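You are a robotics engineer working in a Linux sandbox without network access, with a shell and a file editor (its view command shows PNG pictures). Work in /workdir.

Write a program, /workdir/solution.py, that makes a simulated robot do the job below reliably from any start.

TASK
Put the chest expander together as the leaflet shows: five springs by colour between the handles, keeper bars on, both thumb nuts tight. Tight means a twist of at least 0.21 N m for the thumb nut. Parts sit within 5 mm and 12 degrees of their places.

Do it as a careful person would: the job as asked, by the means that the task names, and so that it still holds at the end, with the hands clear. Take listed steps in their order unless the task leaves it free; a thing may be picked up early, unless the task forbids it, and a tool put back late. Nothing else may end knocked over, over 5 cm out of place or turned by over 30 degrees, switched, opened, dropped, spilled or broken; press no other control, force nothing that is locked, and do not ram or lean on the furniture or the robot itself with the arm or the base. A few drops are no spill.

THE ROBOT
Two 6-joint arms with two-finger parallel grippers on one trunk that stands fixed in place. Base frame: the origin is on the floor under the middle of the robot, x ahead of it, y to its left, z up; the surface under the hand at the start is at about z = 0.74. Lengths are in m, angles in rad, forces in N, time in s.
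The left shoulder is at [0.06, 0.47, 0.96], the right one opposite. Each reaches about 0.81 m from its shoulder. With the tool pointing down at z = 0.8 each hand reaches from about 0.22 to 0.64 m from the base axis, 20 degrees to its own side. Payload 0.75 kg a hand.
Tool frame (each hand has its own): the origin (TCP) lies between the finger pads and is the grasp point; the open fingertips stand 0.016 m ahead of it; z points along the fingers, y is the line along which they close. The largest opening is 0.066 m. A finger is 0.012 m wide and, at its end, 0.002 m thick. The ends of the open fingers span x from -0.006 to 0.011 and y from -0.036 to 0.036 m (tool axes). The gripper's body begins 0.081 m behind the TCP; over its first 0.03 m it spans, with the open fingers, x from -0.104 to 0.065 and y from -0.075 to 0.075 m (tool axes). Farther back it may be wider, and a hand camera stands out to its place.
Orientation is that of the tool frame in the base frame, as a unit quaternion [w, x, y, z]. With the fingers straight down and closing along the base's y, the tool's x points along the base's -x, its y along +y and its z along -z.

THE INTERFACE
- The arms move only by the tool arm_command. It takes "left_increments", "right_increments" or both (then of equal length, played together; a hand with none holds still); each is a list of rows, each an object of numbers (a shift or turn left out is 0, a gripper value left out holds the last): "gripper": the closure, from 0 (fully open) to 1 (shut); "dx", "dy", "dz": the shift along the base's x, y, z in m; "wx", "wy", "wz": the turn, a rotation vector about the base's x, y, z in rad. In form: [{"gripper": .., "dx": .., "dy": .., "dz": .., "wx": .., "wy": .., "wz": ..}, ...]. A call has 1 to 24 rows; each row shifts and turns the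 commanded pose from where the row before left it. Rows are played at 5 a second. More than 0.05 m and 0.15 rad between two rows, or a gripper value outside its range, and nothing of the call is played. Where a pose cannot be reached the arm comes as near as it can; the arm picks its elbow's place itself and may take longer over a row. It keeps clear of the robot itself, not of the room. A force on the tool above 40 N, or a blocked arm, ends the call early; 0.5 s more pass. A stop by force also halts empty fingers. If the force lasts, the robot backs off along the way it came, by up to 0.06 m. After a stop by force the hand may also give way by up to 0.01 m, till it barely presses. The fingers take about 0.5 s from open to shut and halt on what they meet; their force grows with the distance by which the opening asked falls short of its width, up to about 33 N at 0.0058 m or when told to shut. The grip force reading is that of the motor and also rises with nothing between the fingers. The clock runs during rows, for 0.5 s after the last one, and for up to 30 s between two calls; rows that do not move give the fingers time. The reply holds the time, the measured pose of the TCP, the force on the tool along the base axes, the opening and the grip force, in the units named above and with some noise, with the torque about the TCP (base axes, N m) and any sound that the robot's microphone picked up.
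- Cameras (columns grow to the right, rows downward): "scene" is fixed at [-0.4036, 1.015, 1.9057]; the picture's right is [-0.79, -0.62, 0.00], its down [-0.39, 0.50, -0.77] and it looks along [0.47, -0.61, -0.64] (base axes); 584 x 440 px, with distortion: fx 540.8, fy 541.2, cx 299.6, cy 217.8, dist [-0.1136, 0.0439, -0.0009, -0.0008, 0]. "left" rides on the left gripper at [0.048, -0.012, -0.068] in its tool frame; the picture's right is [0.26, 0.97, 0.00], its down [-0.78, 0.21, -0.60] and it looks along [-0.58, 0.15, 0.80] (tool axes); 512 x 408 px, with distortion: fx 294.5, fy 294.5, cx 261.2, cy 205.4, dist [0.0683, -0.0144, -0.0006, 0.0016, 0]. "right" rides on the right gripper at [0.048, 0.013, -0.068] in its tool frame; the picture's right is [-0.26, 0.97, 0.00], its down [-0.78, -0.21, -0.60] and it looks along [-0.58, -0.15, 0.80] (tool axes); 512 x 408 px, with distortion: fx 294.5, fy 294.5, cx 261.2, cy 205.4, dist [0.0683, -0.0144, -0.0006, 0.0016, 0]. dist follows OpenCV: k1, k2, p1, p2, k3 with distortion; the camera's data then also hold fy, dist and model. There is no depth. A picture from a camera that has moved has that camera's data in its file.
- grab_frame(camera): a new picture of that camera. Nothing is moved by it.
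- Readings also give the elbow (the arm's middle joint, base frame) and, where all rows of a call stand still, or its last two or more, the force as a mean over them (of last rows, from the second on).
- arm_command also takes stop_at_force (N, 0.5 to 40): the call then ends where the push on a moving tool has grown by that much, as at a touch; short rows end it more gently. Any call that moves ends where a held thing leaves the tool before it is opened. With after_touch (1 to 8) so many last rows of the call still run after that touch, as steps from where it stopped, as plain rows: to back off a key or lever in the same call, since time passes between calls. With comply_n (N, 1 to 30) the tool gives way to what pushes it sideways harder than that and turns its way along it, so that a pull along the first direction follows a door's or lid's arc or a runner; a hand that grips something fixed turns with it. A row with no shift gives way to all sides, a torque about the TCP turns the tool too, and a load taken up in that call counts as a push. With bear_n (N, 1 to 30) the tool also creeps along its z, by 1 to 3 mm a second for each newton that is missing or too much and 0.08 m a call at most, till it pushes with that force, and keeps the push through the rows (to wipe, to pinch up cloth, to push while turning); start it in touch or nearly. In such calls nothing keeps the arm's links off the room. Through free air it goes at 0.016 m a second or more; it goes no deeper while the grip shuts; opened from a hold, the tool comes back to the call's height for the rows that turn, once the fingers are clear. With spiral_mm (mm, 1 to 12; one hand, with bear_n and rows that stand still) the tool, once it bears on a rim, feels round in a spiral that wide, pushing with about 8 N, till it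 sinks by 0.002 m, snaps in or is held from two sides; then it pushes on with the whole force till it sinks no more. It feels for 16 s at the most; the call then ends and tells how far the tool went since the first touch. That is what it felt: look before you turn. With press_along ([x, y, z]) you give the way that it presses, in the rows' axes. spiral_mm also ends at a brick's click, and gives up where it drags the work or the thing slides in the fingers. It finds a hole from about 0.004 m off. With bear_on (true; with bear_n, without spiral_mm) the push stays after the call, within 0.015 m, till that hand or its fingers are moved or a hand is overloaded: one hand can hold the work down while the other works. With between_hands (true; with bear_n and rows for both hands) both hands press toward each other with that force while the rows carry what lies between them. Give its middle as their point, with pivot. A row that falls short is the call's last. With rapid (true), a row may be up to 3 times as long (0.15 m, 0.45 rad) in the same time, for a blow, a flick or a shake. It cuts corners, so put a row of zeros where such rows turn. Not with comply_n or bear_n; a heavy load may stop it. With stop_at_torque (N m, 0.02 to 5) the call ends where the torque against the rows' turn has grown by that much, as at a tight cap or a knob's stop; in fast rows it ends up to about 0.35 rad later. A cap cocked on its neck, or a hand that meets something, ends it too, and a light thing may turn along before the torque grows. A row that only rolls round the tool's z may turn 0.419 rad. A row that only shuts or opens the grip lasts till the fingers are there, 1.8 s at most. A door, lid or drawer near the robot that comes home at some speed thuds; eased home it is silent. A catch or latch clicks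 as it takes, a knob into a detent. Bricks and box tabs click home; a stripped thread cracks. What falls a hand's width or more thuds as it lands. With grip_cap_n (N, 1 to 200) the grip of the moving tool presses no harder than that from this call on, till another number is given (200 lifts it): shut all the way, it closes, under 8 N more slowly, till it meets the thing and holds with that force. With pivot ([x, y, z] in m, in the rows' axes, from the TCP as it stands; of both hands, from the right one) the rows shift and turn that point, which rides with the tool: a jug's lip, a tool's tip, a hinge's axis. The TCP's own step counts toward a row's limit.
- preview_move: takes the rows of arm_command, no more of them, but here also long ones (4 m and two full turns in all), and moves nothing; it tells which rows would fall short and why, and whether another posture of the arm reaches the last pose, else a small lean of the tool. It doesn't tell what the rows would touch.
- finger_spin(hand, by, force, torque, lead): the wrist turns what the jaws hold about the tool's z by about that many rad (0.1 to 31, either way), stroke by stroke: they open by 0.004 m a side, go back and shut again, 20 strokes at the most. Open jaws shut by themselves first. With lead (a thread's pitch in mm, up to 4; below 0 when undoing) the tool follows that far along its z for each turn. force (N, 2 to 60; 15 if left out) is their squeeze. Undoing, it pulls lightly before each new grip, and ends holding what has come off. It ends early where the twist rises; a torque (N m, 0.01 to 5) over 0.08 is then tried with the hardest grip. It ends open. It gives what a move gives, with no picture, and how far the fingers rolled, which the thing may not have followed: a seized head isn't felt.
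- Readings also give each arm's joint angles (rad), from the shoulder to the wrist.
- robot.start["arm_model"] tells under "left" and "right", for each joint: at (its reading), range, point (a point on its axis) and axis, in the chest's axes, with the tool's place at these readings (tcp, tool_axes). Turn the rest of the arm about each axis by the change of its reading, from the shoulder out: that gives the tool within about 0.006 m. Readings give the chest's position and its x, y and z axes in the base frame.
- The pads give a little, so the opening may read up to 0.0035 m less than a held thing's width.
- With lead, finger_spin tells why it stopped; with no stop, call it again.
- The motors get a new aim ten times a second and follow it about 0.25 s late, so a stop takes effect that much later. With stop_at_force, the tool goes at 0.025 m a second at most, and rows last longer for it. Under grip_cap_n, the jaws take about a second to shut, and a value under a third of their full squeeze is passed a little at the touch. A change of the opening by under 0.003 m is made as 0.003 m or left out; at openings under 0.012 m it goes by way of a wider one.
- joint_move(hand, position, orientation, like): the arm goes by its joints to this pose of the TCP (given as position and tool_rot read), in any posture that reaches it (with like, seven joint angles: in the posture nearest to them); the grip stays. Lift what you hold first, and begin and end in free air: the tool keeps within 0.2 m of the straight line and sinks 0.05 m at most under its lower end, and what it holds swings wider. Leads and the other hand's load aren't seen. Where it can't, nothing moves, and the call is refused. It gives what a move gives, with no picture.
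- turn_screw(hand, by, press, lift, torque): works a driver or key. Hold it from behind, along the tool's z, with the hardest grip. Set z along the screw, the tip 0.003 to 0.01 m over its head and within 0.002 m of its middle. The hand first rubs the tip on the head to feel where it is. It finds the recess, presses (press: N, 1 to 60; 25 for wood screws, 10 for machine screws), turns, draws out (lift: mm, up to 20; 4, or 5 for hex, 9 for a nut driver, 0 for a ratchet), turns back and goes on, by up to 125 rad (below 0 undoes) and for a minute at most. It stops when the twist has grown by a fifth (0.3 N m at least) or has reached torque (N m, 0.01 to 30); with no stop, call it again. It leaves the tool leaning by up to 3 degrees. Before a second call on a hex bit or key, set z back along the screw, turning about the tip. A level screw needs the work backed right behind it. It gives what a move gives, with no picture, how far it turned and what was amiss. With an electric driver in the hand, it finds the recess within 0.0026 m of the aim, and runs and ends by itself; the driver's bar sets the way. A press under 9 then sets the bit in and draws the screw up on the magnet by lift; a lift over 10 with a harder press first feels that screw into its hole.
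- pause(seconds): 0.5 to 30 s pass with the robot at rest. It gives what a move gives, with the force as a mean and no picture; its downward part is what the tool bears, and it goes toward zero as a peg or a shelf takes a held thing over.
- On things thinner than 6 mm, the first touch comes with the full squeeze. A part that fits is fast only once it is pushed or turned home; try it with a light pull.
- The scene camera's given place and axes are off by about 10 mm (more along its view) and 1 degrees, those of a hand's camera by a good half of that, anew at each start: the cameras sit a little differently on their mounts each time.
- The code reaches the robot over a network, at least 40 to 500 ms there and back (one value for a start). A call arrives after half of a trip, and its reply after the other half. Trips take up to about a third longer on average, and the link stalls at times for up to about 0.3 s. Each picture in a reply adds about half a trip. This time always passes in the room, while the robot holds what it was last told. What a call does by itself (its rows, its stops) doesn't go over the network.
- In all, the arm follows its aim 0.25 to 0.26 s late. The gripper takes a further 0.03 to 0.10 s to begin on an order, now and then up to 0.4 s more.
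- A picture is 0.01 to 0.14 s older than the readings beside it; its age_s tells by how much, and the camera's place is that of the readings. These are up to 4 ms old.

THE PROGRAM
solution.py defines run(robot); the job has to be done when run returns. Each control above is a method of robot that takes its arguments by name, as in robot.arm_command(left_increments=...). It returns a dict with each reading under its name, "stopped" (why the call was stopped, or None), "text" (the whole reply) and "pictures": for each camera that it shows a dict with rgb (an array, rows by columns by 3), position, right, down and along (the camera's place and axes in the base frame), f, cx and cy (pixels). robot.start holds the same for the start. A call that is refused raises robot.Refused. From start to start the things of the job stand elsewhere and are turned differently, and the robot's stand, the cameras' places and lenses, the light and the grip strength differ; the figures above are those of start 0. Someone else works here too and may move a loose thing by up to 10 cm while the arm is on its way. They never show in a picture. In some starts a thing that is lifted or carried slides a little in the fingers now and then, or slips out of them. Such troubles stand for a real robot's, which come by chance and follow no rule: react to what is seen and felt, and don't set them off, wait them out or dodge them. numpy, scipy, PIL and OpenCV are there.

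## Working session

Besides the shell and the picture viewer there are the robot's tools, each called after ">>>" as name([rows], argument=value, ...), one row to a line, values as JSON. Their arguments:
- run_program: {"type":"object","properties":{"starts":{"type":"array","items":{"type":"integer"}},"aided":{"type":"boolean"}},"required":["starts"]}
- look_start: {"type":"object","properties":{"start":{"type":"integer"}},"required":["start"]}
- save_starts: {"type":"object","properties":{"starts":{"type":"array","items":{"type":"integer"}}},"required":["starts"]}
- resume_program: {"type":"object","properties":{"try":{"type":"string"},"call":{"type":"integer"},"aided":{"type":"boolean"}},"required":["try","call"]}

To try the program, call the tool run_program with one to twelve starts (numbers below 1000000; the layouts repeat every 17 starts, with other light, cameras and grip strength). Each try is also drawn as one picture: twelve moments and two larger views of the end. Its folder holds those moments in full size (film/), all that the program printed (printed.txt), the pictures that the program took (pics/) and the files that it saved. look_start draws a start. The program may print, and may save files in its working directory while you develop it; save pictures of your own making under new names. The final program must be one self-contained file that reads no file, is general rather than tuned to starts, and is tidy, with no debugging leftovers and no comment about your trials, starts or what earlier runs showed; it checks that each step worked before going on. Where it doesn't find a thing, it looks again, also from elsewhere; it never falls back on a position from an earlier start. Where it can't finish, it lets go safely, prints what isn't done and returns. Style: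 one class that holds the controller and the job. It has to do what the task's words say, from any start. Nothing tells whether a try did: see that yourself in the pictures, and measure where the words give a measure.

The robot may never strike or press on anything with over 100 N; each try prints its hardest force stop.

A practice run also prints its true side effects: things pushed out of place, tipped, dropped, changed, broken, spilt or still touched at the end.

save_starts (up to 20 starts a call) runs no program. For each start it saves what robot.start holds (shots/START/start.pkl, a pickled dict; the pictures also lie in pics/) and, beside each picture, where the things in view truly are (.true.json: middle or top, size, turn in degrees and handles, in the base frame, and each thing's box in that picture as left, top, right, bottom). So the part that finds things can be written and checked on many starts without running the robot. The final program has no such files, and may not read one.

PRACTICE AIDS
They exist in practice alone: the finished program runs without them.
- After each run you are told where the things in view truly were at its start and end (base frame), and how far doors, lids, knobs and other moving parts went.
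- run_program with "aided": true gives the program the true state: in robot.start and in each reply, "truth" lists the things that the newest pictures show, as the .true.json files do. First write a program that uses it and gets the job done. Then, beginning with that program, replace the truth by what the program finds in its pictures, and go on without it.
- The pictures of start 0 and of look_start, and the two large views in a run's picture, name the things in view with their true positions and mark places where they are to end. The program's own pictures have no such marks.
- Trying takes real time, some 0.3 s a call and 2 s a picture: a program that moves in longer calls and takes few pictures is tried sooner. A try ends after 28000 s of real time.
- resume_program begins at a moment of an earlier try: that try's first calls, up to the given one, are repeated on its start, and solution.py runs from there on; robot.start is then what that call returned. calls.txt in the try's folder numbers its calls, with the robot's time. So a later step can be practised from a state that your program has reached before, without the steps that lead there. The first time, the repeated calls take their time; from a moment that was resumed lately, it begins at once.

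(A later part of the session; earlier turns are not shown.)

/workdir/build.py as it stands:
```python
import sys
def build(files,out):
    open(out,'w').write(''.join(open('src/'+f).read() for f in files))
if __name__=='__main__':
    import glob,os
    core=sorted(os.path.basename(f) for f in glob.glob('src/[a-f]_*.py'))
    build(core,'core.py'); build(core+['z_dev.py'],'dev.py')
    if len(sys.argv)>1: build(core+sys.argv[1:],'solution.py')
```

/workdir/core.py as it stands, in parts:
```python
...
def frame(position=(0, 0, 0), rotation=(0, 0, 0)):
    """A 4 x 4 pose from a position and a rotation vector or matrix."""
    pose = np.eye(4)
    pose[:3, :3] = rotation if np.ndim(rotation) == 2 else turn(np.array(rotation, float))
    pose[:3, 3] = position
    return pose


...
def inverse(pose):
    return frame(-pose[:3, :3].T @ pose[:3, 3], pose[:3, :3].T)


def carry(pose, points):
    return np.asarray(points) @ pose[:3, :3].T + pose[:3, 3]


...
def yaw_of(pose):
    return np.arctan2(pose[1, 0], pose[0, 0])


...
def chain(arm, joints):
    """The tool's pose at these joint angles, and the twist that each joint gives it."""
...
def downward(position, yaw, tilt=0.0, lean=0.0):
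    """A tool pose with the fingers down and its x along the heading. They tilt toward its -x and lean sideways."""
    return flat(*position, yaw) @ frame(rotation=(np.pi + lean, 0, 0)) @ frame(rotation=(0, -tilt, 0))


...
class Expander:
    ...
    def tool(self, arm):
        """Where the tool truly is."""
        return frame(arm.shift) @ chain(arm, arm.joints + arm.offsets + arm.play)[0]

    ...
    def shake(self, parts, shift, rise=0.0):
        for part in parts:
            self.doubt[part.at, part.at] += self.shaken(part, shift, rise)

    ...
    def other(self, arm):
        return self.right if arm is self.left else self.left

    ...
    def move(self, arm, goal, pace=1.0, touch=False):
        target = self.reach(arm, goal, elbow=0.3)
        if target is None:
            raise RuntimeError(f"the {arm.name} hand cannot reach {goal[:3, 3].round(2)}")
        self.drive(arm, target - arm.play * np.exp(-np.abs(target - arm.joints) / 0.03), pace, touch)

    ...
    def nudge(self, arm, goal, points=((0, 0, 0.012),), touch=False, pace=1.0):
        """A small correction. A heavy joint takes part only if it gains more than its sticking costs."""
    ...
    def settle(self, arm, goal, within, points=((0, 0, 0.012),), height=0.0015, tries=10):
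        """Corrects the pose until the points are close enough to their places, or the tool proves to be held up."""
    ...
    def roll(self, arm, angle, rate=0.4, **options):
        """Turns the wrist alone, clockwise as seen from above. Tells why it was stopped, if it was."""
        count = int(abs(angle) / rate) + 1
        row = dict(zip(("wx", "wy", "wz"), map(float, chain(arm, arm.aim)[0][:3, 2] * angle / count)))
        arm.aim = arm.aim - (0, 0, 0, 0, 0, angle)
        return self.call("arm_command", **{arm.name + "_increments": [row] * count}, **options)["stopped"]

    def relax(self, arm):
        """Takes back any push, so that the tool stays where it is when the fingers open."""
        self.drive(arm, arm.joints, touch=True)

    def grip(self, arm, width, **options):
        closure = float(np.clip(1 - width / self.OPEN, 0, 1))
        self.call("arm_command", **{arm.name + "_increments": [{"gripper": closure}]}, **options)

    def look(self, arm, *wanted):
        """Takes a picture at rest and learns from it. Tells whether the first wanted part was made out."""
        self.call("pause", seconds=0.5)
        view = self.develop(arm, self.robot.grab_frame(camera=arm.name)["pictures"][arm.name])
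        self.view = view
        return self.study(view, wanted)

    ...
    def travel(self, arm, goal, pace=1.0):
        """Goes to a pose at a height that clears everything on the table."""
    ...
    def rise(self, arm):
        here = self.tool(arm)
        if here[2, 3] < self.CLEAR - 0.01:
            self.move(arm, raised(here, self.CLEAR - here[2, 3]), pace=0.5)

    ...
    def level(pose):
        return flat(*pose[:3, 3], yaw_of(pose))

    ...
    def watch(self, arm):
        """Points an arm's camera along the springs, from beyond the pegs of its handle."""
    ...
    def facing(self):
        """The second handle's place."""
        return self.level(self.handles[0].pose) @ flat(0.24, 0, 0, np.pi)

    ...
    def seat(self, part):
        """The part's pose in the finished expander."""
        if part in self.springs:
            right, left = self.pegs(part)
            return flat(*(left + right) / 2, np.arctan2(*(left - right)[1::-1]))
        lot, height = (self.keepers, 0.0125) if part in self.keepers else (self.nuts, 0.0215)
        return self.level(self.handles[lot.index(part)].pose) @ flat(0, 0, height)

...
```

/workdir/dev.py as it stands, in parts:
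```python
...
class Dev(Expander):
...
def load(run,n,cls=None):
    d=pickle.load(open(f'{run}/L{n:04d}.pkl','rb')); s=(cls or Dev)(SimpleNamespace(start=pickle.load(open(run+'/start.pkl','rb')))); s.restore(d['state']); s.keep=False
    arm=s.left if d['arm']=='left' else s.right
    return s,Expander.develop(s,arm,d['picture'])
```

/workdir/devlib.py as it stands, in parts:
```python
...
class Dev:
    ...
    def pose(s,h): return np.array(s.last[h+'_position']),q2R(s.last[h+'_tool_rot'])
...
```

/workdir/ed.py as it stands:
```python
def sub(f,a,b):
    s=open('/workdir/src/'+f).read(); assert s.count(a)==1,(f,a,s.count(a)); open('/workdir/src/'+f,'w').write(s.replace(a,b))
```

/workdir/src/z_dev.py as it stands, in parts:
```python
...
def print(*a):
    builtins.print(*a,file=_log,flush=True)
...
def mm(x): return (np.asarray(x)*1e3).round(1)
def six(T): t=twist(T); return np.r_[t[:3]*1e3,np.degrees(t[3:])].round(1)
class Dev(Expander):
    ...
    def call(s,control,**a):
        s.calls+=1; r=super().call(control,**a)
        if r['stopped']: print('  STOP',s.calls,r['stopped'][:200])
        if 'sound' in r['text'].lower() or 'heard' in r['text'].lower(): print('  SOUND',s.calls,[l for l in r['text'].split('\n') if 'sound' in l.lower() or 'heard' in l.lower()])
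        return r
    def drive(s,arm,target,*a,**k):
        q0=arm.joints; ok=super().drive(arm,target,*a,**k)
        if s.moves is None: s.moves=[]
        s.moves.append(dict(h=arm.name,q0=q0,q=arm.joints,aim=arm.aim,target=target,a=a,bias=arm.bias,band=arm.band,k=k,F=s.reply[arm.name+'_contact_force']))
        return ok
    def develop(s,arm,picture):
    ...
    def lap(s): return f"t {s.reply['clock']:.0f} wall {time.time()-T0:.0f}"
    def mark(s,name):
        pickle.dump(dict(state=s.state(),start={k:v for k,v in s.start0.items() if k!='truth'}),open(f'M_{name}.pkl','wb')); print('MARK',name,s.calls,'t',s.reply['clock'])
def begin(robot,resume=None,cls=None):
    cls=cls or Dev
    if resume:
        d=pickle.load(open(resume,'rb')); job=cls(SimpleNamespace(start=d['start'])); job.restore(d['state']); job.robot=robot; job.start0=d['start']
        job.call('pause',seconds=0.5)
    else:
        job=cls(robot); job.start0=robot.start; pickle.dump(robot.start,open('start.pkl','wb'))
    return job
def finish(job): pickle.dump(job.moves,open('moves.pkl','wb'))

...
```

>>> resume_program(try="016_start0", call=675, aided=true)

```text
start 0: the program ran to its end; ended at 1345 s after 108 calls; force stops 0; side effects: exp handle1 is still touched; picture: runs/017_start0/film.png
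truly, at the start (base frame, m): expander handle middle [0.5, 0.074, 0.756], turned -95.0 degrees; expander handle middle [0.44, 0.247, 0.764], turned 82.0 degrees; yellow expander spring middle [0.476, -0.382, 0.759], turned -8.0 degrees; blue expander spring middle [0.482, -0.341, 0.759], turned -8.0 degrees; red expander spring middle [0.458, -0.507, 0.759], turned -8.0 degrees; blue expander spring middle [0.464, -0.465, 0.759], turned -8.0 degrees; yellow expander spring middle [0.47, -0.424, 0.759], turned -8.0 degrees; keeper bar middle [0.548, 0.274, 0.752], turned -4.0 degrees; keeper bar middle [0.603, 0.271, 0.752], turned -4.0 degrees; thumb nut middle [0.394, 0.358, 0.755], turned -94.0 degrees; thumb nut middle [0.475, 0.368, 0.755], turned -136.0 degrees; expander parts board middle [0.488, 0.279, 0.744], turned -94.0 degrees; expander spring board middle [0.47, -0.424, 0.749], turned -98.0 degrees
truly, at the end (base frame, m): expander handle middle [0.346, 0.092, 0.757], turned -94.0 degrees; expander handle middle [0.351, -0.233, 0.757], turned 88.0 degrees; yellow expander spring middle [0.404, -0.074, 0.752], turned 92.0 degrees; blue expander spring middle [0.376, -0.072, 0.752], turned 92.0 degrees; red expander spring middle [0.347, -0.071, 0.752], turned 92.0 degrees; blue expander spring middle [0.319, -0.07, 0.752], turned 92.0 degrees; yellow expander spring middle [0.292, -0.069, 0.752], turned 92.0 degrees; keeper bar middle [0.351, -0.191, 0.758], turned -92.0 degrees; keeper bar middle [0.343, 0.049, 0.757], turned 87.0 degrees; thumb nut middle [0.437, -0.639, 0.747], turned 140.0 degrees; thumb nut middle [0.343, 0.049, 0.769], turned 138.0 degrees; expander spring board middle [0.47, -0.424, 0.749], turned -98.0 degrees; expander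 parts board middle [0.488, 0.279, 0.744], turned -94.0 degrees; expander leaflet middle [0.772, -0.053, 0.873], turned -90.0 degrees
```

```bash
cd /workdir; cat runs/017_start0/log.txt | cut -c1-200
```

```text
677 turned roll -2.859 lag 0.024 tq -0.141 F [6.9, -8.2, 4.9] w 0.0268 33.0 tool [ 2.   2.7 28.5] oM -0.0 0.0248 t 1143 wall 242
678 relaxed roll -2.829 lag 0.008 tq 0.06 F [-9.0, 11.2, -3.1] w 0.0268 32.7 tool [ 1.1  1.5 31.1] oM 0.006 0.0248 t 1144 wall 245
680 back roll 2.906 lag 0.014 tq 0.037 F [-5.3, 8.8, -0.2] w 0.048 0.0 tool [ 0.7  4.1 31.7] oM 0.049 0.0248 t 1150 wall 264
   L682 l ok *ha91/0 *th82/0
nut [  -0.     0.2    6.7    0.1   -0.5 -124.7] handle [361.6  55.5 739.8  -0.3  -0.2 -91.7]
     T [('dle', [0.362, 0.094, 0.756], -92.0), ('dle', [0.351, -0.234, 0.757], 88.0), ('nut', [0.437, -0.639, 0.747], 140.0), ('nut', [0.361, 0.051, 0.775], 8.0)]
688 settled roll 2.892 lag 0.019 tq 0.07 F [1.0, 0.7, -5.5] w 0.048 0.0 tool [-1.1  0.2 27.4] oM 0.056 0.0248 t 1159 wall 302
689 shut roll 2.894 lag 0.021 tq -0.071 F [-0.7, 1.7, 0.1] w 0.0264 13.1 tool [ 1.1 -0.3 29. ] oM -0.004 0.0248 t 1162 wall 312
690 turned roll -2.897 lag 0.024 tq -0.141 F [-1.2, 0.9, -2.5] w 0.0256 14.9 tool [ 3.1  1.3 37. ] oM 0.019 0.0248 t 1168 wall 330
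691 relaxed roll -2.901 lag 0.003 tq 0.1 F [-9.3, 12.0, -2.0] w 0.0256 14.9 tool [ 2.8 -0.1 39.4] oM -0.042 0.0248 t 1169 wall 333
693 back roll 2.901 lag 0.004 tq 0.099 F [-6.2, 10.0, 0.9] w 0.0476 0.0 tool [ 2.6  2.4 40.7] oM 0.013 0.0248 t 1174 wall 353
   L695 l ok *ha88/0 *th88/0
nut [   0.1    0.2    6.1    0.2   -0.  -128.5] handle [363.4  54.2 739.8  -0.3  -0.2 -94.1]
696 settled roll 2.887 lag 0.028 tq -0.039 F [4.7, -7.1, -0.8] w 0.0476 0.1 tool [-2.1 -0.9 27.1] oM 0.014 0.0248 t 1178 wall 367
697 shut roll 2.882 lag 0.023 tq 0.14 F [0.6, -1.3, 0.2] w 0.0268 12.4 tool [-3.2 -2.5 25.3] oM -0.008 0.0248 t 1181 wall 376
698 turned roll -2.899 lag 0.024 tq -0.203 F [1.9, -2.0, 0.0] w 0.0252 16.0 tool [-4.8 -0.2 27.1] oM 0.179 0.0248 t 1189 wall 405
699 relaxed roll -2.901 lag 0.010 tq 0.106 F [-8.6, 11.3, -2.5] w 0.0252 15.6 tool [-5.2 -1.9 27.4] oM 0.142 0.0248 t 1190 wall 407
701 back roll 2.906 lag 0.016 tq 0.083 F [-6.5, 10.0, 1.1] w 0.0484 0.2 tool [-5.2  0.5 30. ] oM 0.09 0.0248 t 1196 wall 421
   L703 l ok *ha85/0 *th82/0
nut [   0.1   -0.     5.     0.2   -0.3 -132.9] handle [363.9  56.4 739.8  -0.3  -0.2 -92.4]
706 settled roll 2.920 lag 0.023 tq -0.036 F [-1.0, 0.9, -5.6] w 0.0484 0.0 tool [-1.2 -1.3 25.3] oM 0.116 0.0248 t 1202 wall 441
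707 shut roll 2.920 lag 0.023 tq 0.049 F [4.5, -5.7, -0.6] w 0.0272 12.2 tool [ 1.3 -0.6 28.8] oM 0.084 0.0248 t 1205 wall 448
708 turned roll -2.897 lag 0.026 tq -0.157 F [-1.2, 2.8, -3.5] w 0.0252 16.2 tool [ 4.1  0.9 36.9] oM 0.094 0.0248 t 1213 wall 473
709 relaxed roll -2.899 lag 0.015 tq 0.088 F [-7.0, 10.6, -3.1] w 0.0252 15.8 tool [ 3.6 -0.8 38. ] oM 0.063 0.0248 t 1215 wall 476
711 back roll 2.894 lag 0.009 tq 0.032 F [-4.0, 6.7, -1.3] w 0.0484 0.0 tool [ 3.9  1.6 37.7] oM 0.082 0.0248 t 1220 wall 490
   L713 l ok *ha82/0 *th83/0
nut [  -0.1    0.     4.3    0.5   -0.2 -136.7] handle [363.7  54.2 739.8  -0.3  -0.2 -94.1]
     T [('dle', [0.362, 0.093, 0.756], -95.0), ('dle', [0.351, -0.233, 0.757], 88.0), ('nut', [0.437, -0.639, 0.747], 140.0), ('nut', [0.359, 0.05, 0.772], 112.0)]
715 settled roll 2.899 lag 0.026 tq 0.097 F [5.9, -6.7, -0.6] w 0.0484 0.0 tool [-2.4 -1.1 25. ] oM 0.043 0.0248 t 1225 wall 505
716 shut roll 2.899 lag 0.026 tq -0.1 F [1.0, 0.9, 0.1] w 0.0272 12.7 tool [-2.7 -2.9 24.7] oM 0.032 0.0248 t 1227 wall 512
717 turned roll -2.897 lag 0.029 tq -0.115 F [-7.0, 10.7, 1.3] w 0.0272 13.0 tool [-6.1 -3.9 25. ] oM 0.102 0.0248 t 1233 wall 530
718 relaxed roll -2.901 lag 0.014 tq 0.089 F [-8.0, 10.8, -0.3] w 0.0272 12.7 tool [-6.1 -6.1 26. ] oM 0.06 0.0248 t 1234 wall 534
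720 back roll 2.894 lag 0.012 tq 0.07 F [-2.8, 4.6, -0.2] w 0.0484 0.0 tool [-7.  -3.4 26.5] oM 0.071 0.0248 t 1240 wall 551
   L722 l ok *ha84/0 *th81/0
nut [  -0.1    0.3    2.8    0.5   -1.1 -142.2] handle [358.8  58.8 739.8  -0.3  -0.2 -91.3]
723 settled roll 2.902 lag 0.031 tq -0.035 F [-3.9, 5.2, 3.1] w 0.0484 0.0 tool [-1.5  0.5 25. ] oM 0.062 0.0248 t 1244 wall 565
724 shut roll 2.902 lag 0.031 tq -0.134 F [-0.9, 1.8, 3.0] w 0.026 13.1 tool [-0.5  1.5 25. ] oM 0.073 0.0248 t 1246 wall 574
725 turned roll -2.899 lag 0.032 tq -0.174 F [-0.4, -0.6, 0.8] w 0.0252 15.0 tool [ 0.8 -0.1 22.8] oM 0.129 0.0248 t 1252 wall 594
726 relaxed roll -2.902 lag 0.018 tq -0.059 F [-8.5, 11.0, -2.2] w 0.0252 15.2 tool [ 0.  -1.8 24.5] oM 0.058 0.0248 t 1254 wall 598
728 back roll 2.899 lag 0.017 tq 0.089 F [-4.6, 7.8, -0.3] w 0.0484 0.0 tool [ 1.   1.1 26.3] oM 0.08 0.0248 t 1259 wall 616
   L730 l ok *ha88/0 *th81/1
nut [   0.4    0.8    2.8    2.4   -0.2 -142.3] handle [355.3  59.7 739.8  -0.3  -0.2 -91.3]
733 settled roll 2.960 lag 0.028 tq 0.043 F [-0.9, 0.9, -5.5] w 0.0484 0.1 tool [-1.2 -0.5 25.3] oM 0.031 0.0248 t 1266 wall 640
734 shut roll 2.958 lag 0.026 tq 0.067 F [-0.4, 0.5, 0.2] w 0.0272 13.0 tool [ 0.9  0.4 28.3] oM 0.029 0.0248 t 1268 wall 648
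735 turned roll -2.899 lag 0.027 tq -0.132 F [-3.7, 4.4, -3.5] w 0.0252 16.2 tool [ 3.2 -0.9 33.4] oM -0.036 0.0248 t 1277 wall 675
736 relaxed roll -2.902 lag 0.019 tq -0.104 F [-8.2, 10.5, -2.6] w 0.0252 15.9 tool [ 3.4 -2.3 34.2] oM 0.052 0.0248 t 1278 wall 677
738 back roll 2.897 lag 0.016 tq 0.133 F [-4.7, 7.2, -0.7] w 0.0484 0.0 tool [ 2.1 -0.4 35.4] oM 0.031 0.0248 t 1284 wall 696
   L740 l ok *ha76/0 *th82/0
nut [   0.2    0.4    1.2    0.6    0.1 -145.9] handle [352.1  61.8 739.8  -0.3  -0.2 -91.7]
     T [('dle', [0.349, 0.094, 0.756], -94.0), ('dle', [0.351, -0.233, 0.757], 88.0), ('nut', [0.437, -0.639, 0.747], 140.0), ('nut', [0.346, 0.051, 0.77], -156.0)]
742 settled roll 2.892 lag 0.030 tq -0.05 F [5.2, -7.1, -1.1] w 0.0484 0.1 tool [-2.3 -0.8 22.6] oM 0.041 0.0248 t 1289 wall 716
743 shut roll 2.890 lag 0.028 tq -0.036 F [1.4, -2.5, -0.6] w 0.0272 12.7 tool [-4.6 -2.6 20. ] oM -0.031 0.0248 t 1291 wall 724
  STOP 744 stopped in row 6 (left hand): the torque grew by the amount asked; the commanded pose is now the measured one
744 turned roll 1.611 lag 0.000 tq 0.318 F [-4.2, 6.3, -0.6] w 0.0256 15.6 tool [-3.2 -1.4 19.9] oM -0.025 0.0248 t 1295 wall 734
745 relaxed roll 1.602 lag 0.014 tq 0.178 F [4.1, -4.1, -0.3] w 0.0256 15.6 tool [-0.5 -0.3 19.6] oM 0.04 0.0248 t 1296 wall 737
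747 back roll 2.929 lag 0.043 tq 0.059 F [-1.1, 4.1, -1.8] w 0.0476 0.0 tool [-1.2  3.9 20.5] oM -0.032 0.0248 t 1299 wall 744
   L749 l ok *ha76/0 *th82/0
nut [   0.3    0.3    1.1    0.3   -0.8 -143.9] handle [348.3  58.6 739.8  -0.3  -0.2 -91.1]
     T [('dle', [0.343, 0.091, 0.756], -93.0), ('dle', [0.351, -0.233, 0.757], 89.0), ('nut', [0.437, -0.639, 0.747], 140.0), ('nut', [0.341, 0.048, 0.769], 149.0)]
757 settled roll 2.983 lag 0.047 tq -0.099 F [-5.2, 8.8, -0.7] w 0.0476 0.0 tool [-0.5 -0.6 23.3] oM -0.083 0.0248 t 1312 wall 774
MARK down 757 t 1312.2
758 shut roll 2.983 lag 0.047 tq 0.017 F [-2.7, 5.4, 0.1] w 0.0268 33.3 tool [-0.6 -0.7 23.3] oM 0.017 0.0248 t 1314 wall 777
759 step roll 2.957 lag 0.061 tq -0.469 F [-4.3, 5.1, 0.6] w 0.0268 33.2 tool [-0.5 -0.6 23.3] oM -0.082 0.0248 t 1315 wall 780
760 step roll 2.918 lag 0.062 tq -0.491 F [0.4, -0.9, 0.1] w 0.0268 32.6 tool [-1.   0.2 23.3] oM -0.042 0.0248 t 1316 wall 783
761 step roll 2.880 lag 0.064 tq -0.451 F [-0.7, -0.8, 0.4] w 0.0268 32.9 tool [-1.   0.2 23.3] oM -0.031 0.0248 t 1317 wall 787
762 step roll 2.838 lag 0.062 tq -0.481 F [0.6, 0.3, -0.1] w 0.0268 32.5 tool [-1.3  0.7 23.3] oM -0.071 0.0248 t 1319 wall 790
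763 step roll 2.800 lag 0.064 tq -0.483 F [1.6, -3.8, -0.3] w 0.0268 33.1 tool [-0.4  1.3 23.8] oM -0.008 0.0248 t 1320 wall 793
764 step roll 2.759 lag 0.063 tq -0.413 F [3.9, -5.5, -0.1] w 0.0268 32.9 tool [-0.5  0.8 23.3] oM -0.031 0.0248 t 1321 wall 796
765 step roll 2.716 lag 0.060 tq -0.43 F [2.5, -5.4, -1.4] w 0.0272 33.0 tool [ 0.   1.2 23.3] oM -0.052 0.0248 t 1322 wall 799
766 step roll 2.677 lag 0.061 tq -0.353 F [2.6, -5.8, -0.4] w 0.0272 32.5 tool [ 0.4  1.3 23.2] oM -0.001 0.0248 t 1324 wall 802
767 step roll 2.634 lag 0.058 tq -0.324 F [6.2, -10.3, -0.2] w 0.0272 32.7 tool [ 0.8  1.5 23.7] oM -0.043 0.0248 t 1325 wall 806
768 step roll 2.594 lag 0.058 tq -0.339 F [-0.9, 0.3, 0.6] w 0.0268 32.5 tool [ 0.5  1.3 23.7] oM -0.065 0.0248 t 1326 wall 809
769 step roll 2.545 lag 0.049 tq -0.087 F [6.1, -9.1, -0.1] w 0.0264 32.5 tool [ 0.9  1.2 23.5] oM -0.003 0.0248 t 1327 wall 812
770 step roll 2.506 lag 0.050 tq -0.048 F [-0.1, 0.6, 1.0] w 0.026 32.6 tool [ 1.2  0.8 23.5] oM -0.054 0.0248 t 1329 wall 816
771 step roll 2.466 lag 0.050 tq -0.066 F [6.7, -10.0, 0.7] w 0.0256 33.3 tool [ 1.5  1.  24. ] oM -0.01 0.0248 t 1330 wall 819
772 step roll 2.426 lag 0.050 tq -0.107 F [-1.2, 0.3, -0.3] w 0.0256 32.9 tool [ 1.7  0.8 24. ] oM -0.032 0.0248 t 1331 wall 822
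773 step roll 2.382 lag 0.046 tq -0.169 F [2.5, -5.2, 0.4] w 0.0252 33.2 tool [ 1.8  0.4 23.5] oM -0.094 0.0248 t 1332 wall 826
774 step roll 2.342 lag 0.046 tq -0.247 F [6.1, -9.9, -0.2] w 0.0252 33.1 tool [ 1.4 -0.1 22.9] oM 0.041 0.0248 t 1334 wall 829
775 step roll 2.306 lag 0.050 tq -0.276 F [1.0, -1.0, -1.1] w 0.0252 33.4 tool [ 1.7 -0.3 23.4] oM -0.074 0.0248 t 1335 wall 832
776 step roll 2.260 lag 0.044 tq -0.277 F [5.8, -9.2, 0.5] w 0.0248 33.0 tool [ 2.3 -0.3 23.2] oM 0.03 0.0248 t 1336 wall 836
777 step roll 2.224 lag 0.048 tq -0.357 F [-1.3, -1.2, -0.9] w 0.0248 33.0 tool [ 1.9 -0.4 23.2] oM -0.094 0.0248 t 1338 wall 839
778 step roll 2.182 lag 0.046 tq -0.388 F [6.1, -10.2, 1.2] w 0.0248 32.9 tool [ 2.  -0.5 23.7] oM 0.027 0.0248 t 1339 wall 842
     T [('dle', [0.346, 0.093, 0.756], -94.0), ('dle', [0.351, -0.233, 0.757], 88.0), ('nut', [0.437, -0.639, 0.747], 140.0), ('nut', [0.343, 0.05, 0.769], 138.0)]
780 relaxed roll 2.171 lag 0.030 tq 0.053 F [5.6, -8.1, 2.0] w 0.0252 33.0 tool [ 3.  -0.  23.4] oM 0.035 0.0248 t 1341 wall 848
     T [('dle', [0.346, 0.092, 0.757], -94.0), ('dle', [0.351, -0.233, 0.757], 88.0), ('nut', [0.437, -0.639, 0.747], 140.0), ('nut', [0.343, 0.049, 0.769], 138.0)]
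MARK tight 783 t 1344.2
```

```bash
cd /workdir; cat > src/x7.py <<'E'
def tr(s,arm):
    r=s.robot.grab_frame(camera=arm.name); s.calls+=1
    print('     T',[(t['name'][-3:],t['centre'],t['yaw']) for t in r.get('truth',[]) if 'handle' in t['name'] or 'red' in t['name'] or 'keeper' in t['name']])
def run(robot):
    s=begin(robot,'/workdir/runs/017_start0/M_tight.pkl'); s.keep=True
    pickle.dump(s.start0,open('start.pkl','wb'))
    try:
        arm=s.right; a,b=s.handles
        s.grip(s.left,s.OPEN); s.watch(s.left); s.look(s.left,*s.handles); print(six(inverse(s.facing())@b.pose)); tr(s,s.left)
        for d in (-0.012,-0.012,0.024):
            s.move(arm,frame((d,0,0))@s.tool(arm),pace=0.3); s.shake(s.handles,0.006)
            s.look(s.left,*s.handles); print(six(inverse(s.facing())@b.pose),six(a.pose),six(b.pose),s.reply['right_contact_force'],s.reply['right_moment']); tr(s,s.left)
    except Exception: traceback.print_exc()
    finish(s)
E
python3 build.py z_dev.py x7.py
```

```text
(no output)
```

>>> resume_program(try="017_start0", call=783, aided=true)

```text
start 0: the program ran to its end; ended at 1380 s after 19 calls; force stops 0; side effects: exp handle1 is still touched; picture: runs/018_start0/film.png
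truly, at the start (base frame, m): expander handle middle [0.5, 0.074, 0.756], turned -95.0 degrees; expander handle middle [0.44, 0.247, 0.764], turned 82.0 degrees; yellow expander spring middle [0.476, -0.382, 0.759], turned -8.0 degrees; blue expander spring middle [0.482, -0.341, 0.759], turned -8.0 degrees; red expander spring middle [0.458, -0.507, 0.759], turned -8.0 degrees; blue expander spring middle [0.464, -0.465, 0.759], turned -8.0 degrees; yellow expander spring middle [0.47, -0.424, 0.759], turned -8.0 degrees; keeper bar middle [0.548, 0.274, 0.752], turned -4.0 degrees; keeper bar middle [0.603, 0.271, 0.752], turned -4.0 degrees; thumb nut middle [0.394, 0.358, 0.755], turned -94.0 degrees; thumb nut middle [0.475, 0.368, 0.755], turned -136.0 degrees; expander parts board middle [0.488, 0.279, 0.744], turned -94.0 degrees; expander spring board middle [0.47, -0.424, 0.749], turned -98.0 degrees
truly, at the end (base frame, m): expander handle middle [0.343, 0.093, 0.756], turned -94.0 degrees; expander handle middle [0.348, -0.233, 0.756], turned 88.0 degrees; yellow expander spring middle [0.401, -0.072, 0.751], turned 92.0 degrees; blue expander spring middle [0.373, -0.071, 0.751], turned 92.0 degrees; red expander spring middle [0.345, -0.07, 0.751], turned 92.0 degrees; blue expander spring middle [0.316, -0.069, 0.751], turned 92.0 degrees; yellow expander spring middle [0.289, -0.068, 0.751], turned 92.0 degrees; keeper bar middle [0.349, -0.19, 0.757], turned -91.0 degrees; keeper bar middle [0.34, 0.05, 0.757], turned 87.0 degrees; thumb nut middle [0.437, -0.639, 0.747], turned 140.0 degrees; thumb nut middle [0.34, 0.05, 0.769], turned 139.0 degrees; expander spring board middle [0.47, -0.424, 0.749], turned -98.0 degrees; expander parts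 board middle [0.488, 0.279, 0.744], turned -94.0 degrees
```

```bash
cd /workdir; cat runs/018_start0/log.txt | cut -c1-260
```

```text
   L789 l ok *ha77/0 *ha94/1 th87/0
[  0.8 -24.3   0.7  -0.3   0.2   2.4]
     T [('dle', [0.346, 0.092, 0.757], -94.0), ('dle', [0.351, -0.233, 0.757], 88.0), ('ing', [0.347, -0.071, 0.752], 92.0), ('bar', [0.351, -0.191, 0.758], -92.0), ('bar', [0.343, 0.049, 0.757], 87.0)]
   L793 l ok *ha76/0 *ha95/0 th86/1
[  0.8 -24.4   1.1  -0.4   0.4   3.2] [346.2  55.6 739.8  -0.3  -0.2 -95.7] [ 347.  -184.9  740.9   -0.6    0.    87.5] [8.8, 3.6, -8.3] [-0.29, -0.07, -0.04]
     T [('dle', [0.344, 0.091, 0.757], -96.0), ('dle', [0.34, -0.235, 0.757], 88.0), ('ing', [0.341, -0.071, 0.752], 90.0), ('bar', [0.341, -0.191, 0.758], -93.0), ('bar', [0.34, 0.049, 0.758], 85.0)]
   L797 l ok *ha77/0 *ha95/0 th86/1
[  0.3 -24.2   1.1  -0.5   0.5   3.2] [343.1  54.1 739.8  -0.2  -0.2 -97.1] [ 337.7 -186.7  740.9   -0.8    0.    86.1] [7.5, 4.2, -8.0] [-0.22, -0.03, -0.19]
     T [('dle', [0.341, 0.09, 0.757], -97.0), ('dle', [0.329, -0.235, 0.757], 87.0), ('ing', [0.334, -0.072, 0.752], 89.0), ('bar', [0.331, -0.192, 0.758], -94.0), ('bar', [0.336, 0.048, 0.757], 84.0)]
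   L801 l ok *ha75/0 *ha94/0 th82/1
[  0.3 -23.9   1.4  -0.5   0.4   1.7] [347.7  56.7 739.8  -0.2  -0.2 -93.8] [ 355.7 -184.   741.2   -0.7   -0.    87.9] [-7.7, -3.4, 3.9] [0.24, -0.1, 0.05]
     T [('dle', [0.343, 0.093, 0.756], -94.0), ('dle', [0.348, -0.233, 0.757], 88.0), ('ing', [0.345, -0.07, 0.751], 92.0), ('bar', [0.349, -0.19, 0.757], -91.0), ('bar', [0.34, 0.05, 0.757], 87.0)]
```

```bash
cd /workdir; python3 - <<'E'
from ed import sub
sub('z_dev.py','''        if r['stopped']: print(''','''        if s.moves is None: s.moves=[]
        s.moves.append(dict(call=s.calls,control=control,stopped=r['stopped'],**{a.name:dict(q=a.joints,aim=a.aim,bias=a.bias,F=r[a.name+'_contact_force'],M=r[a.name+'_moment'],part=bool(a.part)) for a in s.arms}))
        if r['stopped']: print(''')
E
cat > src/x7.py <<'E'
def tr(s,arm):
    r=s.robot.grab_frame(camera=arm.name); s.calls+=1
    print('     T',[(t['name'][-3:],t['centre'],t['yaw']) for t in r.get('truth',[]) if 'handle' in t['name'] or 'red' in t['name'] or 'keeper' in t['name'] or 'nut' in t['name']])
def tq(s,arm): return round(float(chain(arm,arm.joints)[0][:3,2]@s.reply[arm.name+'_moment']),3)
def st(s,arm,what):
    o=s.other(arm); print(s.calls,what,'roll %.3f lag %.3f'%(arm.joints[5],arm.joints[5]-arm.aim[5]),'tq',tq(s,arm),'F',s.reply[arm.name+'_contact_force'],'w',arm.width,s.reply[arm.name+'_gripper_force'],'tool',mm(carry(inverse(s.seat(s.nuts[0])),s.tool(arm)[:3,3])),'oM',tq(s,o),s.reply[o.name+'_contact_force'],s.lap())
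def shear(s):
    a,b=(s.level(h.pose) for h in s.handles); return mm([(inverse(a)@b)[1,3],(inverse(b)@a)[1,3],(inverse(a)@b)[0,3]-0.24])
def run(robot):
    s=begin(robot,'/workdir/runs/017_start0/M_tight.pkl'); s.keep=True
    pickle.dump(s.start0,open('start.pkl','wb'))
    try:
        arm=s.left; other=s.right; a,b=s.handles; nut=s.nuts[0]
        s.grip(s.left,s.OPEN)
        for trial in range(3):
            s.watch(s.left); s.look(s.left,*s.handles); print('VERIFY',shear(s)); tr(s,s.left)
            yaw=yaw_of(a.pose)+np.pi
            def goal(rise=0): return downward(s.seat(nut)[:3,3]+(0,0,0.021+rise),yaw)@frame((-0.0015,0,0))
            s.travel(arm,goal(0.02)); s.look(arm,a,nut); s.grip(arm,0.048); s.move(arm,goal(0.002)); s.settle(arm,goal(),0.0015,height=0.002); s.relax(arm); st(s,arm,'settled')
            s.grip(arm,0.0,grip_cap_n=200); st(s,arm,'shut')
            for k in range(3): s.roll(arm,-0.2,0.05); st(s,arm,'undo')
            for k in range(5):
                shift=carry(s.level(b.pose),(0.25,0,0))-a.pose[:3,3]; shift[2]=-0.001
                before=s.tool(arm); s.nudge(arm,frame(shift)@s.tool(arm),touch=True,pace=0.5); st(s,arm,'pulled')
                a.pose=frame((s.tool(arm)-before)[:3,3]*(1,1,0))@a.pose
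                s.shake(s.handles,0.002); s.look(arm,a,b); s.look(other,b); e=shear(s); print('shear',e)
                if abs(e[0]+e[1])<2 and abs(e[0]-e[1])<2.5: break
            tr(s,arm)
            s.roll(arm,0.35,0.05); st(s,arm,'in')
            for k in range(16):
                s.roll(arm,0.05); st(s,arm,'step')
                if tq(s,arm)<-0.42: break
            s.relax(arm); st(s,arm,'relaxed'); s.grip(arm,0.048); s.rise(arm); s.grip(arm,s.OPEN); s.shake(s.handles,0.002)
        s.watch(s.left); s.look(s.left,*s.handles); print('VERIFY',shear(s)); tr(s,s.left); s.mark('square')
    except Exception: traceback.print_exc()
    finish(s)
E
python3 build.py z_dev.py x7.py
```

```text
(no output)
```

>>> resume_program(try="017_start0", call=783, aided=true)

```text
start 0: the program ran to its end; ended at 1582 s after 160 calls; force stops 0; side effects: exp handle1 is still touched; picture: runs/019_start0/film.png
truly, at the start (base frame, m): expander handle middle [0.5, 0.074, 0.756], turned -95.0 degrees; expander handle middle [0.44, 0.247, 0.764], turned 82.0 degrees; yellow expander spring middle [0.476, -0.382, 0.759], turned -8.0 degrees; blue expander spring middle [0.482, -0.341, 0.759], turned -8.0 degrees; red expander spring middle [0.458, -0.507, 0.759], turned -8.0 degrees; blue expander spring middle [0.464, -0.465, 0.759], turned -8.0 degrees; yellow expander spring middle [0.47, -0.424, 0.759], turned -8.0 degrees; keeper bar middle [0.548, 0.274, 0.752], turned -4.0 degrees; keeper bar middle [0.603, 0.271, 0.752], turned -4.0 degrees; thumb nut middle [0.394, 0.358, 0.755], turned -94.0 degrees; thumb nut middle [0.475, 0.368, 0.755], turned -136.0 degrees; expander parts board middle [0.488, 0.279, 0.744], turned -94.0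 degrees; expander spring board middle [0.47, -0.424, 0.749], turned -98.0 degrees
truly, at the end (base frame, m): expander handle middle [0.352, 0.101, 0.756], turned -92.0 degrees; expander handle middle [0.349, -0.228, 0.757], turned 89.0 degrees; yellow expander spring middle [0.407, -0.065, 0.752], turned 90.0 degrees; blue expander spring middle [0.379, -0.065, 0.752], turned 90.0 degrees; red expander spring middle [0.35, -0.064, 0.752], turned 90.0 degrees; blue expander spring middle [0.322, -0.063, 0.752], turned 90.0 degrees; yellow expander spring middle [0.294, -0.062, 0.752], turned 90.0 degrees; keeper bar middle [0.35, -0.185, 0.758], turned -91.0 degrees; keeper bar middle [0.35, 0.057, 0.757], turned 88.0 degrees; thumb nut middle [0.437, -0.639, 0.747], turned 140.0 degrees; thumb nut middle [0.35, 0.058, 0.769], turned 160.0 degrees; expander spring board middle [0.47, -0.424, 0.749], turned -98.0 degrees; expander parts board middle [0.488, 0.279, 0.744], turned -94.0 degrees
```

```bash
cd /workdir; cat runs/019_start0/log.txt | cut -c1-250
```

```text
   L789 l ok *ha75/0 *ha95/1 th82/0
VERIFY [24.6 15.5 -0.5]
     T [('dle', [0.346, 0.092, 0.757], -94.0), ('dle', [0.351, -0.233, 0.757], 88.0), ('ing', [0.347, -0.071, 0.752], 92.0), ('bar', [0.351, -0.191, 0.758], -92.0), ('bar', [0.343, 0.049, 0.757], 87.0), ('nut', [0.437, -0.639, 0.747], 140.0), ('nut',
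   L794 l ok ha76/0 *ha84/0 *th81/0
799 settled roll -0.649 lag 0.005 tq -0.016 F [1.1, -2.2, -1.9] w 0.048 0.0 tool [ 1.7 -0.6 21.4] oM 0.026 [0.0, 0.0, -0.6] t 1376 wall 93
800 shut roll -0.649 lag 0.005 tq -0.03 F [4.8, -7.8, -0.9] w 0.0268 32.3 tool [ 1.6 -1.1 20.9] oM 0.047 [0.2, 0.2, 1.0] t 1378 wall 100
801 undo roll -0.476 lag -0.022 tq 0.469 F [4.5, -6.0, -0.7] w 0.0268 33.9 tool [ 1.6 -1.1 20.9] oM 0.044 [0.0, 0.4, 0.5] t 1380 wall 107
802 undo roll -0.271 lag -0.017 tq 0.308 F [7.6, -8.9, 0.6] w 0.0268 33.1 tool [ 1.3  0.  21.4] oM 0.03 [0.2, 0.0, 0.6] t 1382 wall 113
803 undo roll -0.070 lag -0.016 tq 0.164 F [7.0, -9.7, -0.6] w 0.0268 32.8 tool [ 1.2  0.2 21.6] oM 0.026 [0.0, -0.6, -0.3] t 1384 wall 119
804 pulled roll -0.120 lag -0.004 tq -0.035 F [0.6, -10.1, 0.4] w 0.0268 32.5 tool [-1.6  5.1 20.9] oM 0.09 [0.2, 1.0, 0.2] t 1386 wall 124
   L806 l ok *ha-- *ha85/0 th81/1
   L808 r ok *ha98/0
shear [19.8 10.6 -2.1]
809 pulled roll -0.164 lag -0.000 tq -0.14 F [4.1, -15.3, -0.2] w 0.0268 33.3 tool [ 0.   2.5 20.4] oM 0.09 [-0.5, 1.9, 0.2] t 1393 wall 147
   L811 l ok *ha-- *ha87/0 th81/0
   L813 r ok *ha99/0
shear [19.8  9.1 -3.5]
814 pulled roll -0.209 lag -0.002 tq -0.075 F [4.0, -13.1, 0.2] w 0.0268 33.1 tool [-1.1  1.8 20.8] oM 0.109 [-0.8, 2.6, 0.0] t 1399 wall 173
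   L816 l ok *ha-- *ha84/0 th83/1
   L818 r ok *ha99/0
shear [19.1  7.9 -2.4]
819 pulled roll -0.244 lag 0.004 tq -0.089 F [2.5, -12.9, 0.0] w 0.0268 33.0 tool [-0.3  1.3 20.9] oM 0.101 [0.8, 4.5, -0.7] t 1406 wall 199
   L821 l ok *ha69/0 *ha85/0 th85/0
   L823 r ok *ha99/0
shear [18.5  7.3 -1.7]
824 pulled roll -0.278 lag 0.003 tq -0.077 F [4.1, -14.3, 0.4] w 0.0264 32.6 tool [-0.1  0.8 21.5] oM 0.176 [1.0, 4.3, 0.5] t 1412 wall 225
   L826 l ok *ha-- *ha88/0 th80/0
   L828 r ok *ha99/0
shear [18.9  8.7 -1.8]
     T [('dle', [0.354, 0.099, 0.757], -95.0), ('dle', [0.35, -0.228, 0.757], 88.0), ('ing', [0.352, -0.064, 0.752], 90.0), ('bar', [0.352, -0.184, 0.758], -92.0), ('bar', [0.35, 0.057, 0.758], 86.0), ('nut', [0.437, -0.639, 0.747], 140.0), ('nut', [
830 in roll -0.614 lag 0.017 tq -0.336 F [1.8, -9.3, 0.6] w 0.0252 27.3 tool [-3.   1.8 21.4] oM 0.098 [0.6, 5.8, -0.1] t 1420 wall 258
831 step roll -0.670 lag 0.011 tq -0.285 F [0.2, -6.8, 0.2] w 0.0252 27.2 tool [-3.7  1.1 21.4] oM 0.174 [-0.2, 6.2, 0.6] t 1422 wall 262
832 step roll -0.717 lag 0.014 tq -0.325 F [-0.1, -7.8, -0.6] w 0.0252 28.3 tool [-3.7  1.1 21.4] oM 0.164 [0.2, 4.3, 0.5] t 1423 wall 267
833 step roll -0.756 lag 0.025 tq -0.404 F [-1.2, -6.7, 0.0] w 0.0252 28.2 tool [-4.   1.3 21.4] oM 0.135 [0.5, 5.7, -0.4] t 1424 wall 271
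834 step roll -0.806 lag 0.025 tq -0.455 F [-1.6, -5.9, -0.8] w 0.0252 28.3 tool [-4.1  1.5 21.4] oM 0.137 [0.8, 5.3, -0.2] t 1425 wall 275
835 relaxed roll -0.801 lag 0.010 tq 0.05 F [-3.2, 1.7, 0.3] w 0.0252 27.8 tool [-3.7  1.  21.4] oM 0.263 [0.3, 3.0, 0.3] t 1426 wall 279
   L841 l ok *ha76/0 *ha94/0 th87/0
VERIFY [19.7 10.4 -0.9]
     T [('dle', [0.353, 0.098, 0.756], -94.0), ('dle', [0.35, -0.229, 0.757], 88.0), ('ing', [0.351, -0.065, 0.752], 91.0), ('bar', [0.352, -0.186, 0.758], -92.0), ('bar', [0.349, 0.055, 0.757], 86.0), ('nut', [0.437, -0.639, 0.747], 140.0), ('nut', 
   L846 l ok ha78/0 *ha87/0 *th79/0
850 settled roll -0.679 lag 0.004 tq 0.023 F [0.4, -1.5, -1.4] w 0.048 0.2 tool [ 1.4 -1.5 20.3] oM 0.09 [0.0, 3.2, -0.4] t 1449 wall 356
851 shut roll -0.679 lag 0.004 tq -0.04 F [1.1, -1.4, 0.0] w 0.0248 33.1 tool [ 1.5 -1.  20.3] oM 0.099 [0.0, 2.1, 0.2] t 1451 wall 361
852 undo roll -0.494 lag -0.011 tq 0.244 F [7.8, -9.2, 0.4] w 0.0248 32.3 tool [ 2.1 -0.5 20.8] oM 0.098 [1.4, 2.7, 0.1] t 1453 wall 368
853 undo roll -0.295 lag -0.012 tq 0.122 F [4.5, -5.5, 0.1] w 0.0248 33.1 tool [ 2.5 -0.6 20.3] oM 0.066 [0.3, 2.1, -0.9] t 1455 wall 376
854 undo roll -0.103 lag -0.020 tq 0.17 F [4.1, -5.2, 0.3] w 0.0248 33.2 tool [ 2.1  0.3 20.9] oM 0.013 [-0.2, 3.1, -0.2] t 1457 wall 385
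855 pulled roll -0.138 lag 0.001 tq -0.059 F [6.1, -14.5, -0.1] w 0.0248 33.1 tool [ 0.1  3.9 20.4] oM 0.08 [-0.2, 1.8, -1.3] t 1458 wall 390
   L857 l ok *ha-- *ha82/0 th94/1
   L859 r ok *ha98/0
shear [12.3  5.2  1.9]
860 pulled roll -0.169 lag -0.003 tq -0.025 F [3.8, -10.7, 0.0] w 0.0252 32.7 tool [ 0.9  2.1 21.7] oM 0.043 [0.6, 2.6, 0.1] t 1465 wall 415
   L862 l ok *ha-- *ha82/0 th88/0
   L864 r ok *ha98/0
shear [11.8  5.3  2. ]
865 pulled roll -0.194 lag 0.002 tq -0.061 F [5.7, -13.3, 0.7] w 0.0252 33.2 tool [ 0.7  2.  20.4] oM 0.103 [0.4, 1.4, 0.7] t 1471 wall 437
   L867 l ok *ha-- *ha77/0 th90/0
   L869 r ok *ha98/0
shear [9.9 4.2 1.7]
870 pulled roll -0.227 lag -0.008 tq -0.059 F [7.3, -15.2, -0.1] w 0.0252 33.3 tool [ 1.3  2.2 21.3] oM -0.023 [-0.4, 3.0, -0.1] t 1478 wall 461
   L872 l ok *ha-- *ha83/0 th88/0
   L874 r ok *ha98/0
shear [7.6 4.5 1.4]
875 pulled roll -0.251 lag 0.003 tq -0.064 F [6.5, -14.9, 1.0] w 0.0252 33.4 tool [ 1.   2.4 21.7] oM 0.106 [0.8, 2.6, 0.1] t 1484 wall 483
   L877 l ok *ha-- *ha81/0 th82/0
   L879 r ok *ha99/0
shear [7.7 5.  1.2]
     T [('dle', [0.356, 0.1, 0.757], -92.0), ('dle', [0.35, -0.229, 0.757], 88.0), ('ing', [0.353, -0.065, 0.752], 90.0), ('bar', [0.352, -0.186, 0.758], -92.0), ('bar', [0.353, 0.056, 0.758], 88.0), ('nut', [0.437, -0.639, 0.747], 140.0), ('nut', [0
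881 in roll -0.590 lag 0.014 tq -0.376 F [-1.9, -3.7, 0.2] w 0.0252 32.7 tool [-0.4  1.  21.6] oM 0.088 [0.8, 4.3, 0.2] t 1492 wall 516
882 step roll -0.637 lag 0.017 tq -0.372 F [-4.5, -1.9, 0.4] w 0.0252 32.9 tool [-1.5  0.5 21.6] oM 0.087 [0.0, 4.5, -0.8] t 1493 wall 520
883 step roll -0.689 lag 0.015 tq -0.286 F [-5.2, -0.8, -0.9] w 0.0252 32.6 tool [-1.7  0.3 21.6] oM 0.067 [0.1, 3.8, 0.2] t 1494 wall 525
884 step roll -0.731 lag 0.023 tq -0.457 F [-7.2, 3.5, 0.4] w 0.0252 32.9 tool [-1.3  0.8 22.6] oM 0.086 [-0.2, 5.0, 0.0] t 1496 wall 530
885 relaxed roll -0.733 lag 0.002 tq -0.097 F [0.9, -2.7, 0.2] w 0.0252 32.8 tool [-1.3  0.2 21.6] oM 0.213 [-0.2, 3.0, -1.4] t 1497 wall 533
   L891 l ok *ha77/0 *ha92/0 th90/0
VERIFY [8.6 7.2 1.6]
     T [('dle', [0.355, 0.1, 0.756], -92.0), ('dle', [0.35, -0.229, 0.757], 88.0), ('ing', [0.352, -0.064, 0.752], 90.0), ('bar', [0.351, -0.185, 0.758], -92.0), ('bar', [0.353, 0.057, 0.757], 88.0), ('nut', [0.437, -0.639, 0.747], 140.0), ('nut', [0
   L896 l ok ha79/0 *ha77/0 *th84/0
902 settled roll -0.656 lag 0.001 tq 0.15 F [1.6, -1.1, -1.1] w 0.048 0.1 tool [ 2.6 -0.7 22.2] oM 0.125 [0.0, 2.4, -0.5] t 1523 wall 614
903 shut roll -0.656 lag 0.001 tq 0.045 F [4.7, -6.4, 0.3] w 0.0248 32.8 tool [ 2.4 -0.4 22.2] oM 0.116 [-0.5, 1.8, 0.0] t 1525 wall 620
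904 undo roll -0.469 lag -0.012 tq 0.196 F [-0.1, 1.4, 0.7] w 0.0248 33.7 tool [ 2.1 -0.6 22. ] oM 0.092 [0.2, 2.5, 0.5] t 1527 wall 627
905 undo roll -0.272 lag -0.015 tq 0.179 F [4.4, -5.1, 3.2] w 0.0248 33.1 tool [ 2.3  0.  21.5] oM 0.117 [-0.5, 1.8, 0.8] t 1529 wall 634
906 undo roll -0.075 lag -0.018 tq 0.207 F [5.9, -5.3, 0.2] w 0.0248 32.7 tool [ 2.4  0.4 22.2] oM 0.013 [-0.9, 2.0, 0.4] t 1531 wall 642
907 pulled roll -0.101 lag 0.000 tq -0.037 F [4.3, -10.9, -1.4] w 0.0248 33.0 tool [ 2.3  0.1 22. ] oM 0.008 [0.0, 1.8, -0.7] t 1532 wall 647
   L909 l ok *ha-- *ha86/0 th91/0
   L911 r ok *ha98/0
shear [8.3 3.8 2. ]
912 pulled roll -0.129 lag -0.005 tq -0.073 F [6.4, -13.8, -2.3] w 0.0252 33.0 tool [ 1.3  1.9 21.7] oM 0.035 [0.1, 2.3, -0.4] t 1539 wall 663
   L914 l ok *ha-- *ha83/0 th90/0
   L916 r ok *ha98/0
shear [7.8 3.8 2. ]
917 pulled roll -0.155 lag -0.004 tq -0.079 F [6.9, -13.7, 0.7] w 0.0252 32.9 tool [ 1.   2.1 21.4] oM 0.092 [0.1, 2.8, 0.2] t 1545 wall 681
   L919 l ok *ha-- *ha79/0 th88/0
   L921 r ok *ha98/0
shear [8.3 3.7 1.9]
922 pulled roll -0.173 lag 0.004 tq -0.032 F [6.3, -15.3, 1.0] w 0.0252 32.4 tool [ 1.3  1.4 21.7] oM 0.055 [-0.2, 2.7, -1.3] t 1552 wall 701
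   L924 l ok *ha-- *ha79/0 th90/0
   L926 r ok *ha98/0
shear [9.  4.2 1.6]
927 pulled roll -0.190 lag 0.006 tq -0.068 F [4.1, -10.6, 0.3] w 0.0252 32.6 tool [ 0.3  1.4 21.9] oM 0.02 [0.0, 2.7, 0.4] t 1558 wall 720
   L929 l ok *ha-- *ha78/0 th83/0
   L931 r ok *ha97/0
shear [8.5 4.2 1.3]
     T [('dle', [0.353, 0.1, 0.757], -92.0), ('dle', [0.35, -0.229, 0.757], 88.0), ('ing', [0.351, -0.064, 0.752], 90.0), ('bar', [0.351, -0.185, 0.758], -91.0), ('bar', [0.351, 0.057, 0.758], 88.0), ('nut', [0.437, -0.639, 0.747], 140.0), ('nut', [0
933 in roll -0.538 lag 0.008 tq -0.208 F [-5.3, 1.0, -2.6] w 0.0252 32.6 tool [-0.7 -0.5 21.5] oM -0.034 [-0.4, 4.4, -0.5] t 1566 wall 748
934 step roll -0.586 lag 0.010 tq -0.284 F [-4.4, -0.5, -2.4] w 0.0252 32.8 tool [-0.5 -0.3 21.9] oM -0.005 [-0.4, 4.1, 0.6] t 1568 wall 752
935 step roll -0.628 lag 0.018 tq -0.442 F [-5.2, -1.2, -2.5] w 0.0252 32.8 tool [-1.3 -0.2 21.4] oM 0.058 [-0.6, 3.9, 0.3] t 1569 wall 756
936 relaxed roll -0.627 lag 0.002 tq -0.107 F [1.6, -2.2, 0.4] w 0.0252 33.5 tool [-0.7 -1.  21.4] oM 0.114 [-0.5, 3.1, 0.1] t 1570 wall 760
   L942 l ok *ha76/0 *ha90/0 th87/0
VERIFY [8.4 7.6 1.8]
     T [('dle', [0.352, 0.101, 0.756], -92.0), ('dle', [0.349, -0.228, 0.757], 89.0), ('ing', [0.35, -0.064, 0.752], 90.0), ('bar', [0.35, -0.185, 0.758], -91.0), ('bar', [0.35, 0.057, 0.757], 88.0), ('nut', [0.437, -0.639, 0.747], 140.0), ('nut', [0
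MARK square 943 t 1579.3
```

```bash
cd /workdir; cat > tmp/q.py <<'E'
from dev import *
run='runs/019_start0'
s=Dev(SimpleNamespace(start=pickle.load(open(run+'/start.pkl','rb'))))
mv=[m for m in pickle.load(open(run+'/moves.pkl','rb')) if 'call' in m]
arm=s.left; X=[];T=[];Q=[];B=[]
for m in mv:
    d=m['left']; pose,tw=chain(arm,d['q']); F=np.array(d['F']); M=np.array(d['M'])+np.cross(pose[:3,3],F)
    T.append(tw.T@np.r_[F,M]); X.append(d['q']-d['aim']); Q.append(d['q']); B.append(d['bias'])
X,T,Q,B=map(np.array,(X,T,Q,B))
near=np.abs(Q[:,:3]-np.median(Q[:,:3],0)).max(1)<0.06
for j in range(6):
    A=np.c_[T[near,j],np.ones(near.sum())]; c=np.linalg.lstsq(A,X[near,j],rcond=None)[0]; r=X[near,j]-A@c
    c2=np.polyfit(X[near,j],T[near,j],1)
    print(j,'K %.1f (%.1f) neutral q-aim %.1f mrad, resid %.1f mrad; tau range'%(1/c[0],c2[0],c[1]*1e3,r.std()*1e3),np.percentile(T[near,j],[5,50,95]).round(2),'bias',mm(np.percentile(-B[near,j],[5,50,95])))
E
python3 tmp/q.py
```

```text
0 K 80.9 (73.4) neutral q-aim -7.6 mrad, resid 3.7 mrad; tau range [-0.37  1.29  2.46] bias [-9.8 -8.3 -5.3]
1 K 1950.3 (30.8) neutral q-aim 33.5 mrad, resid 4.6 mrad; tau range [-2.67 -1.67  0.85] bias [35.9 36.7 38.1]
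2 K -1582.5 (-109.6) neutral q-aim -56.8 mrad, resid 5.1 mrad; tau range [-5.26 -2.88  1.53] bias [-60.  -57.6 -57.6]
3 K 98.5 (44.0) neutral q-aim 24.5 mrad, resid 4.6 mrad; tau range [-0.34  0.27  1.  ] bias [14.2 18.7 19.1]
4 K 134.0 (86.8) neutral q-aim 71.2 mrad, resid 6.9 mrad; tau range [-2.89 -1.57  0.72] bias [73.  74.8 75.5]
5 K 19.6 (14.6) neutral q-aim -3.1 mrad, resid 4.6 mrad; tau range [-0.18  0.04  0.37] bias [1.1 3.7 8.2]
```

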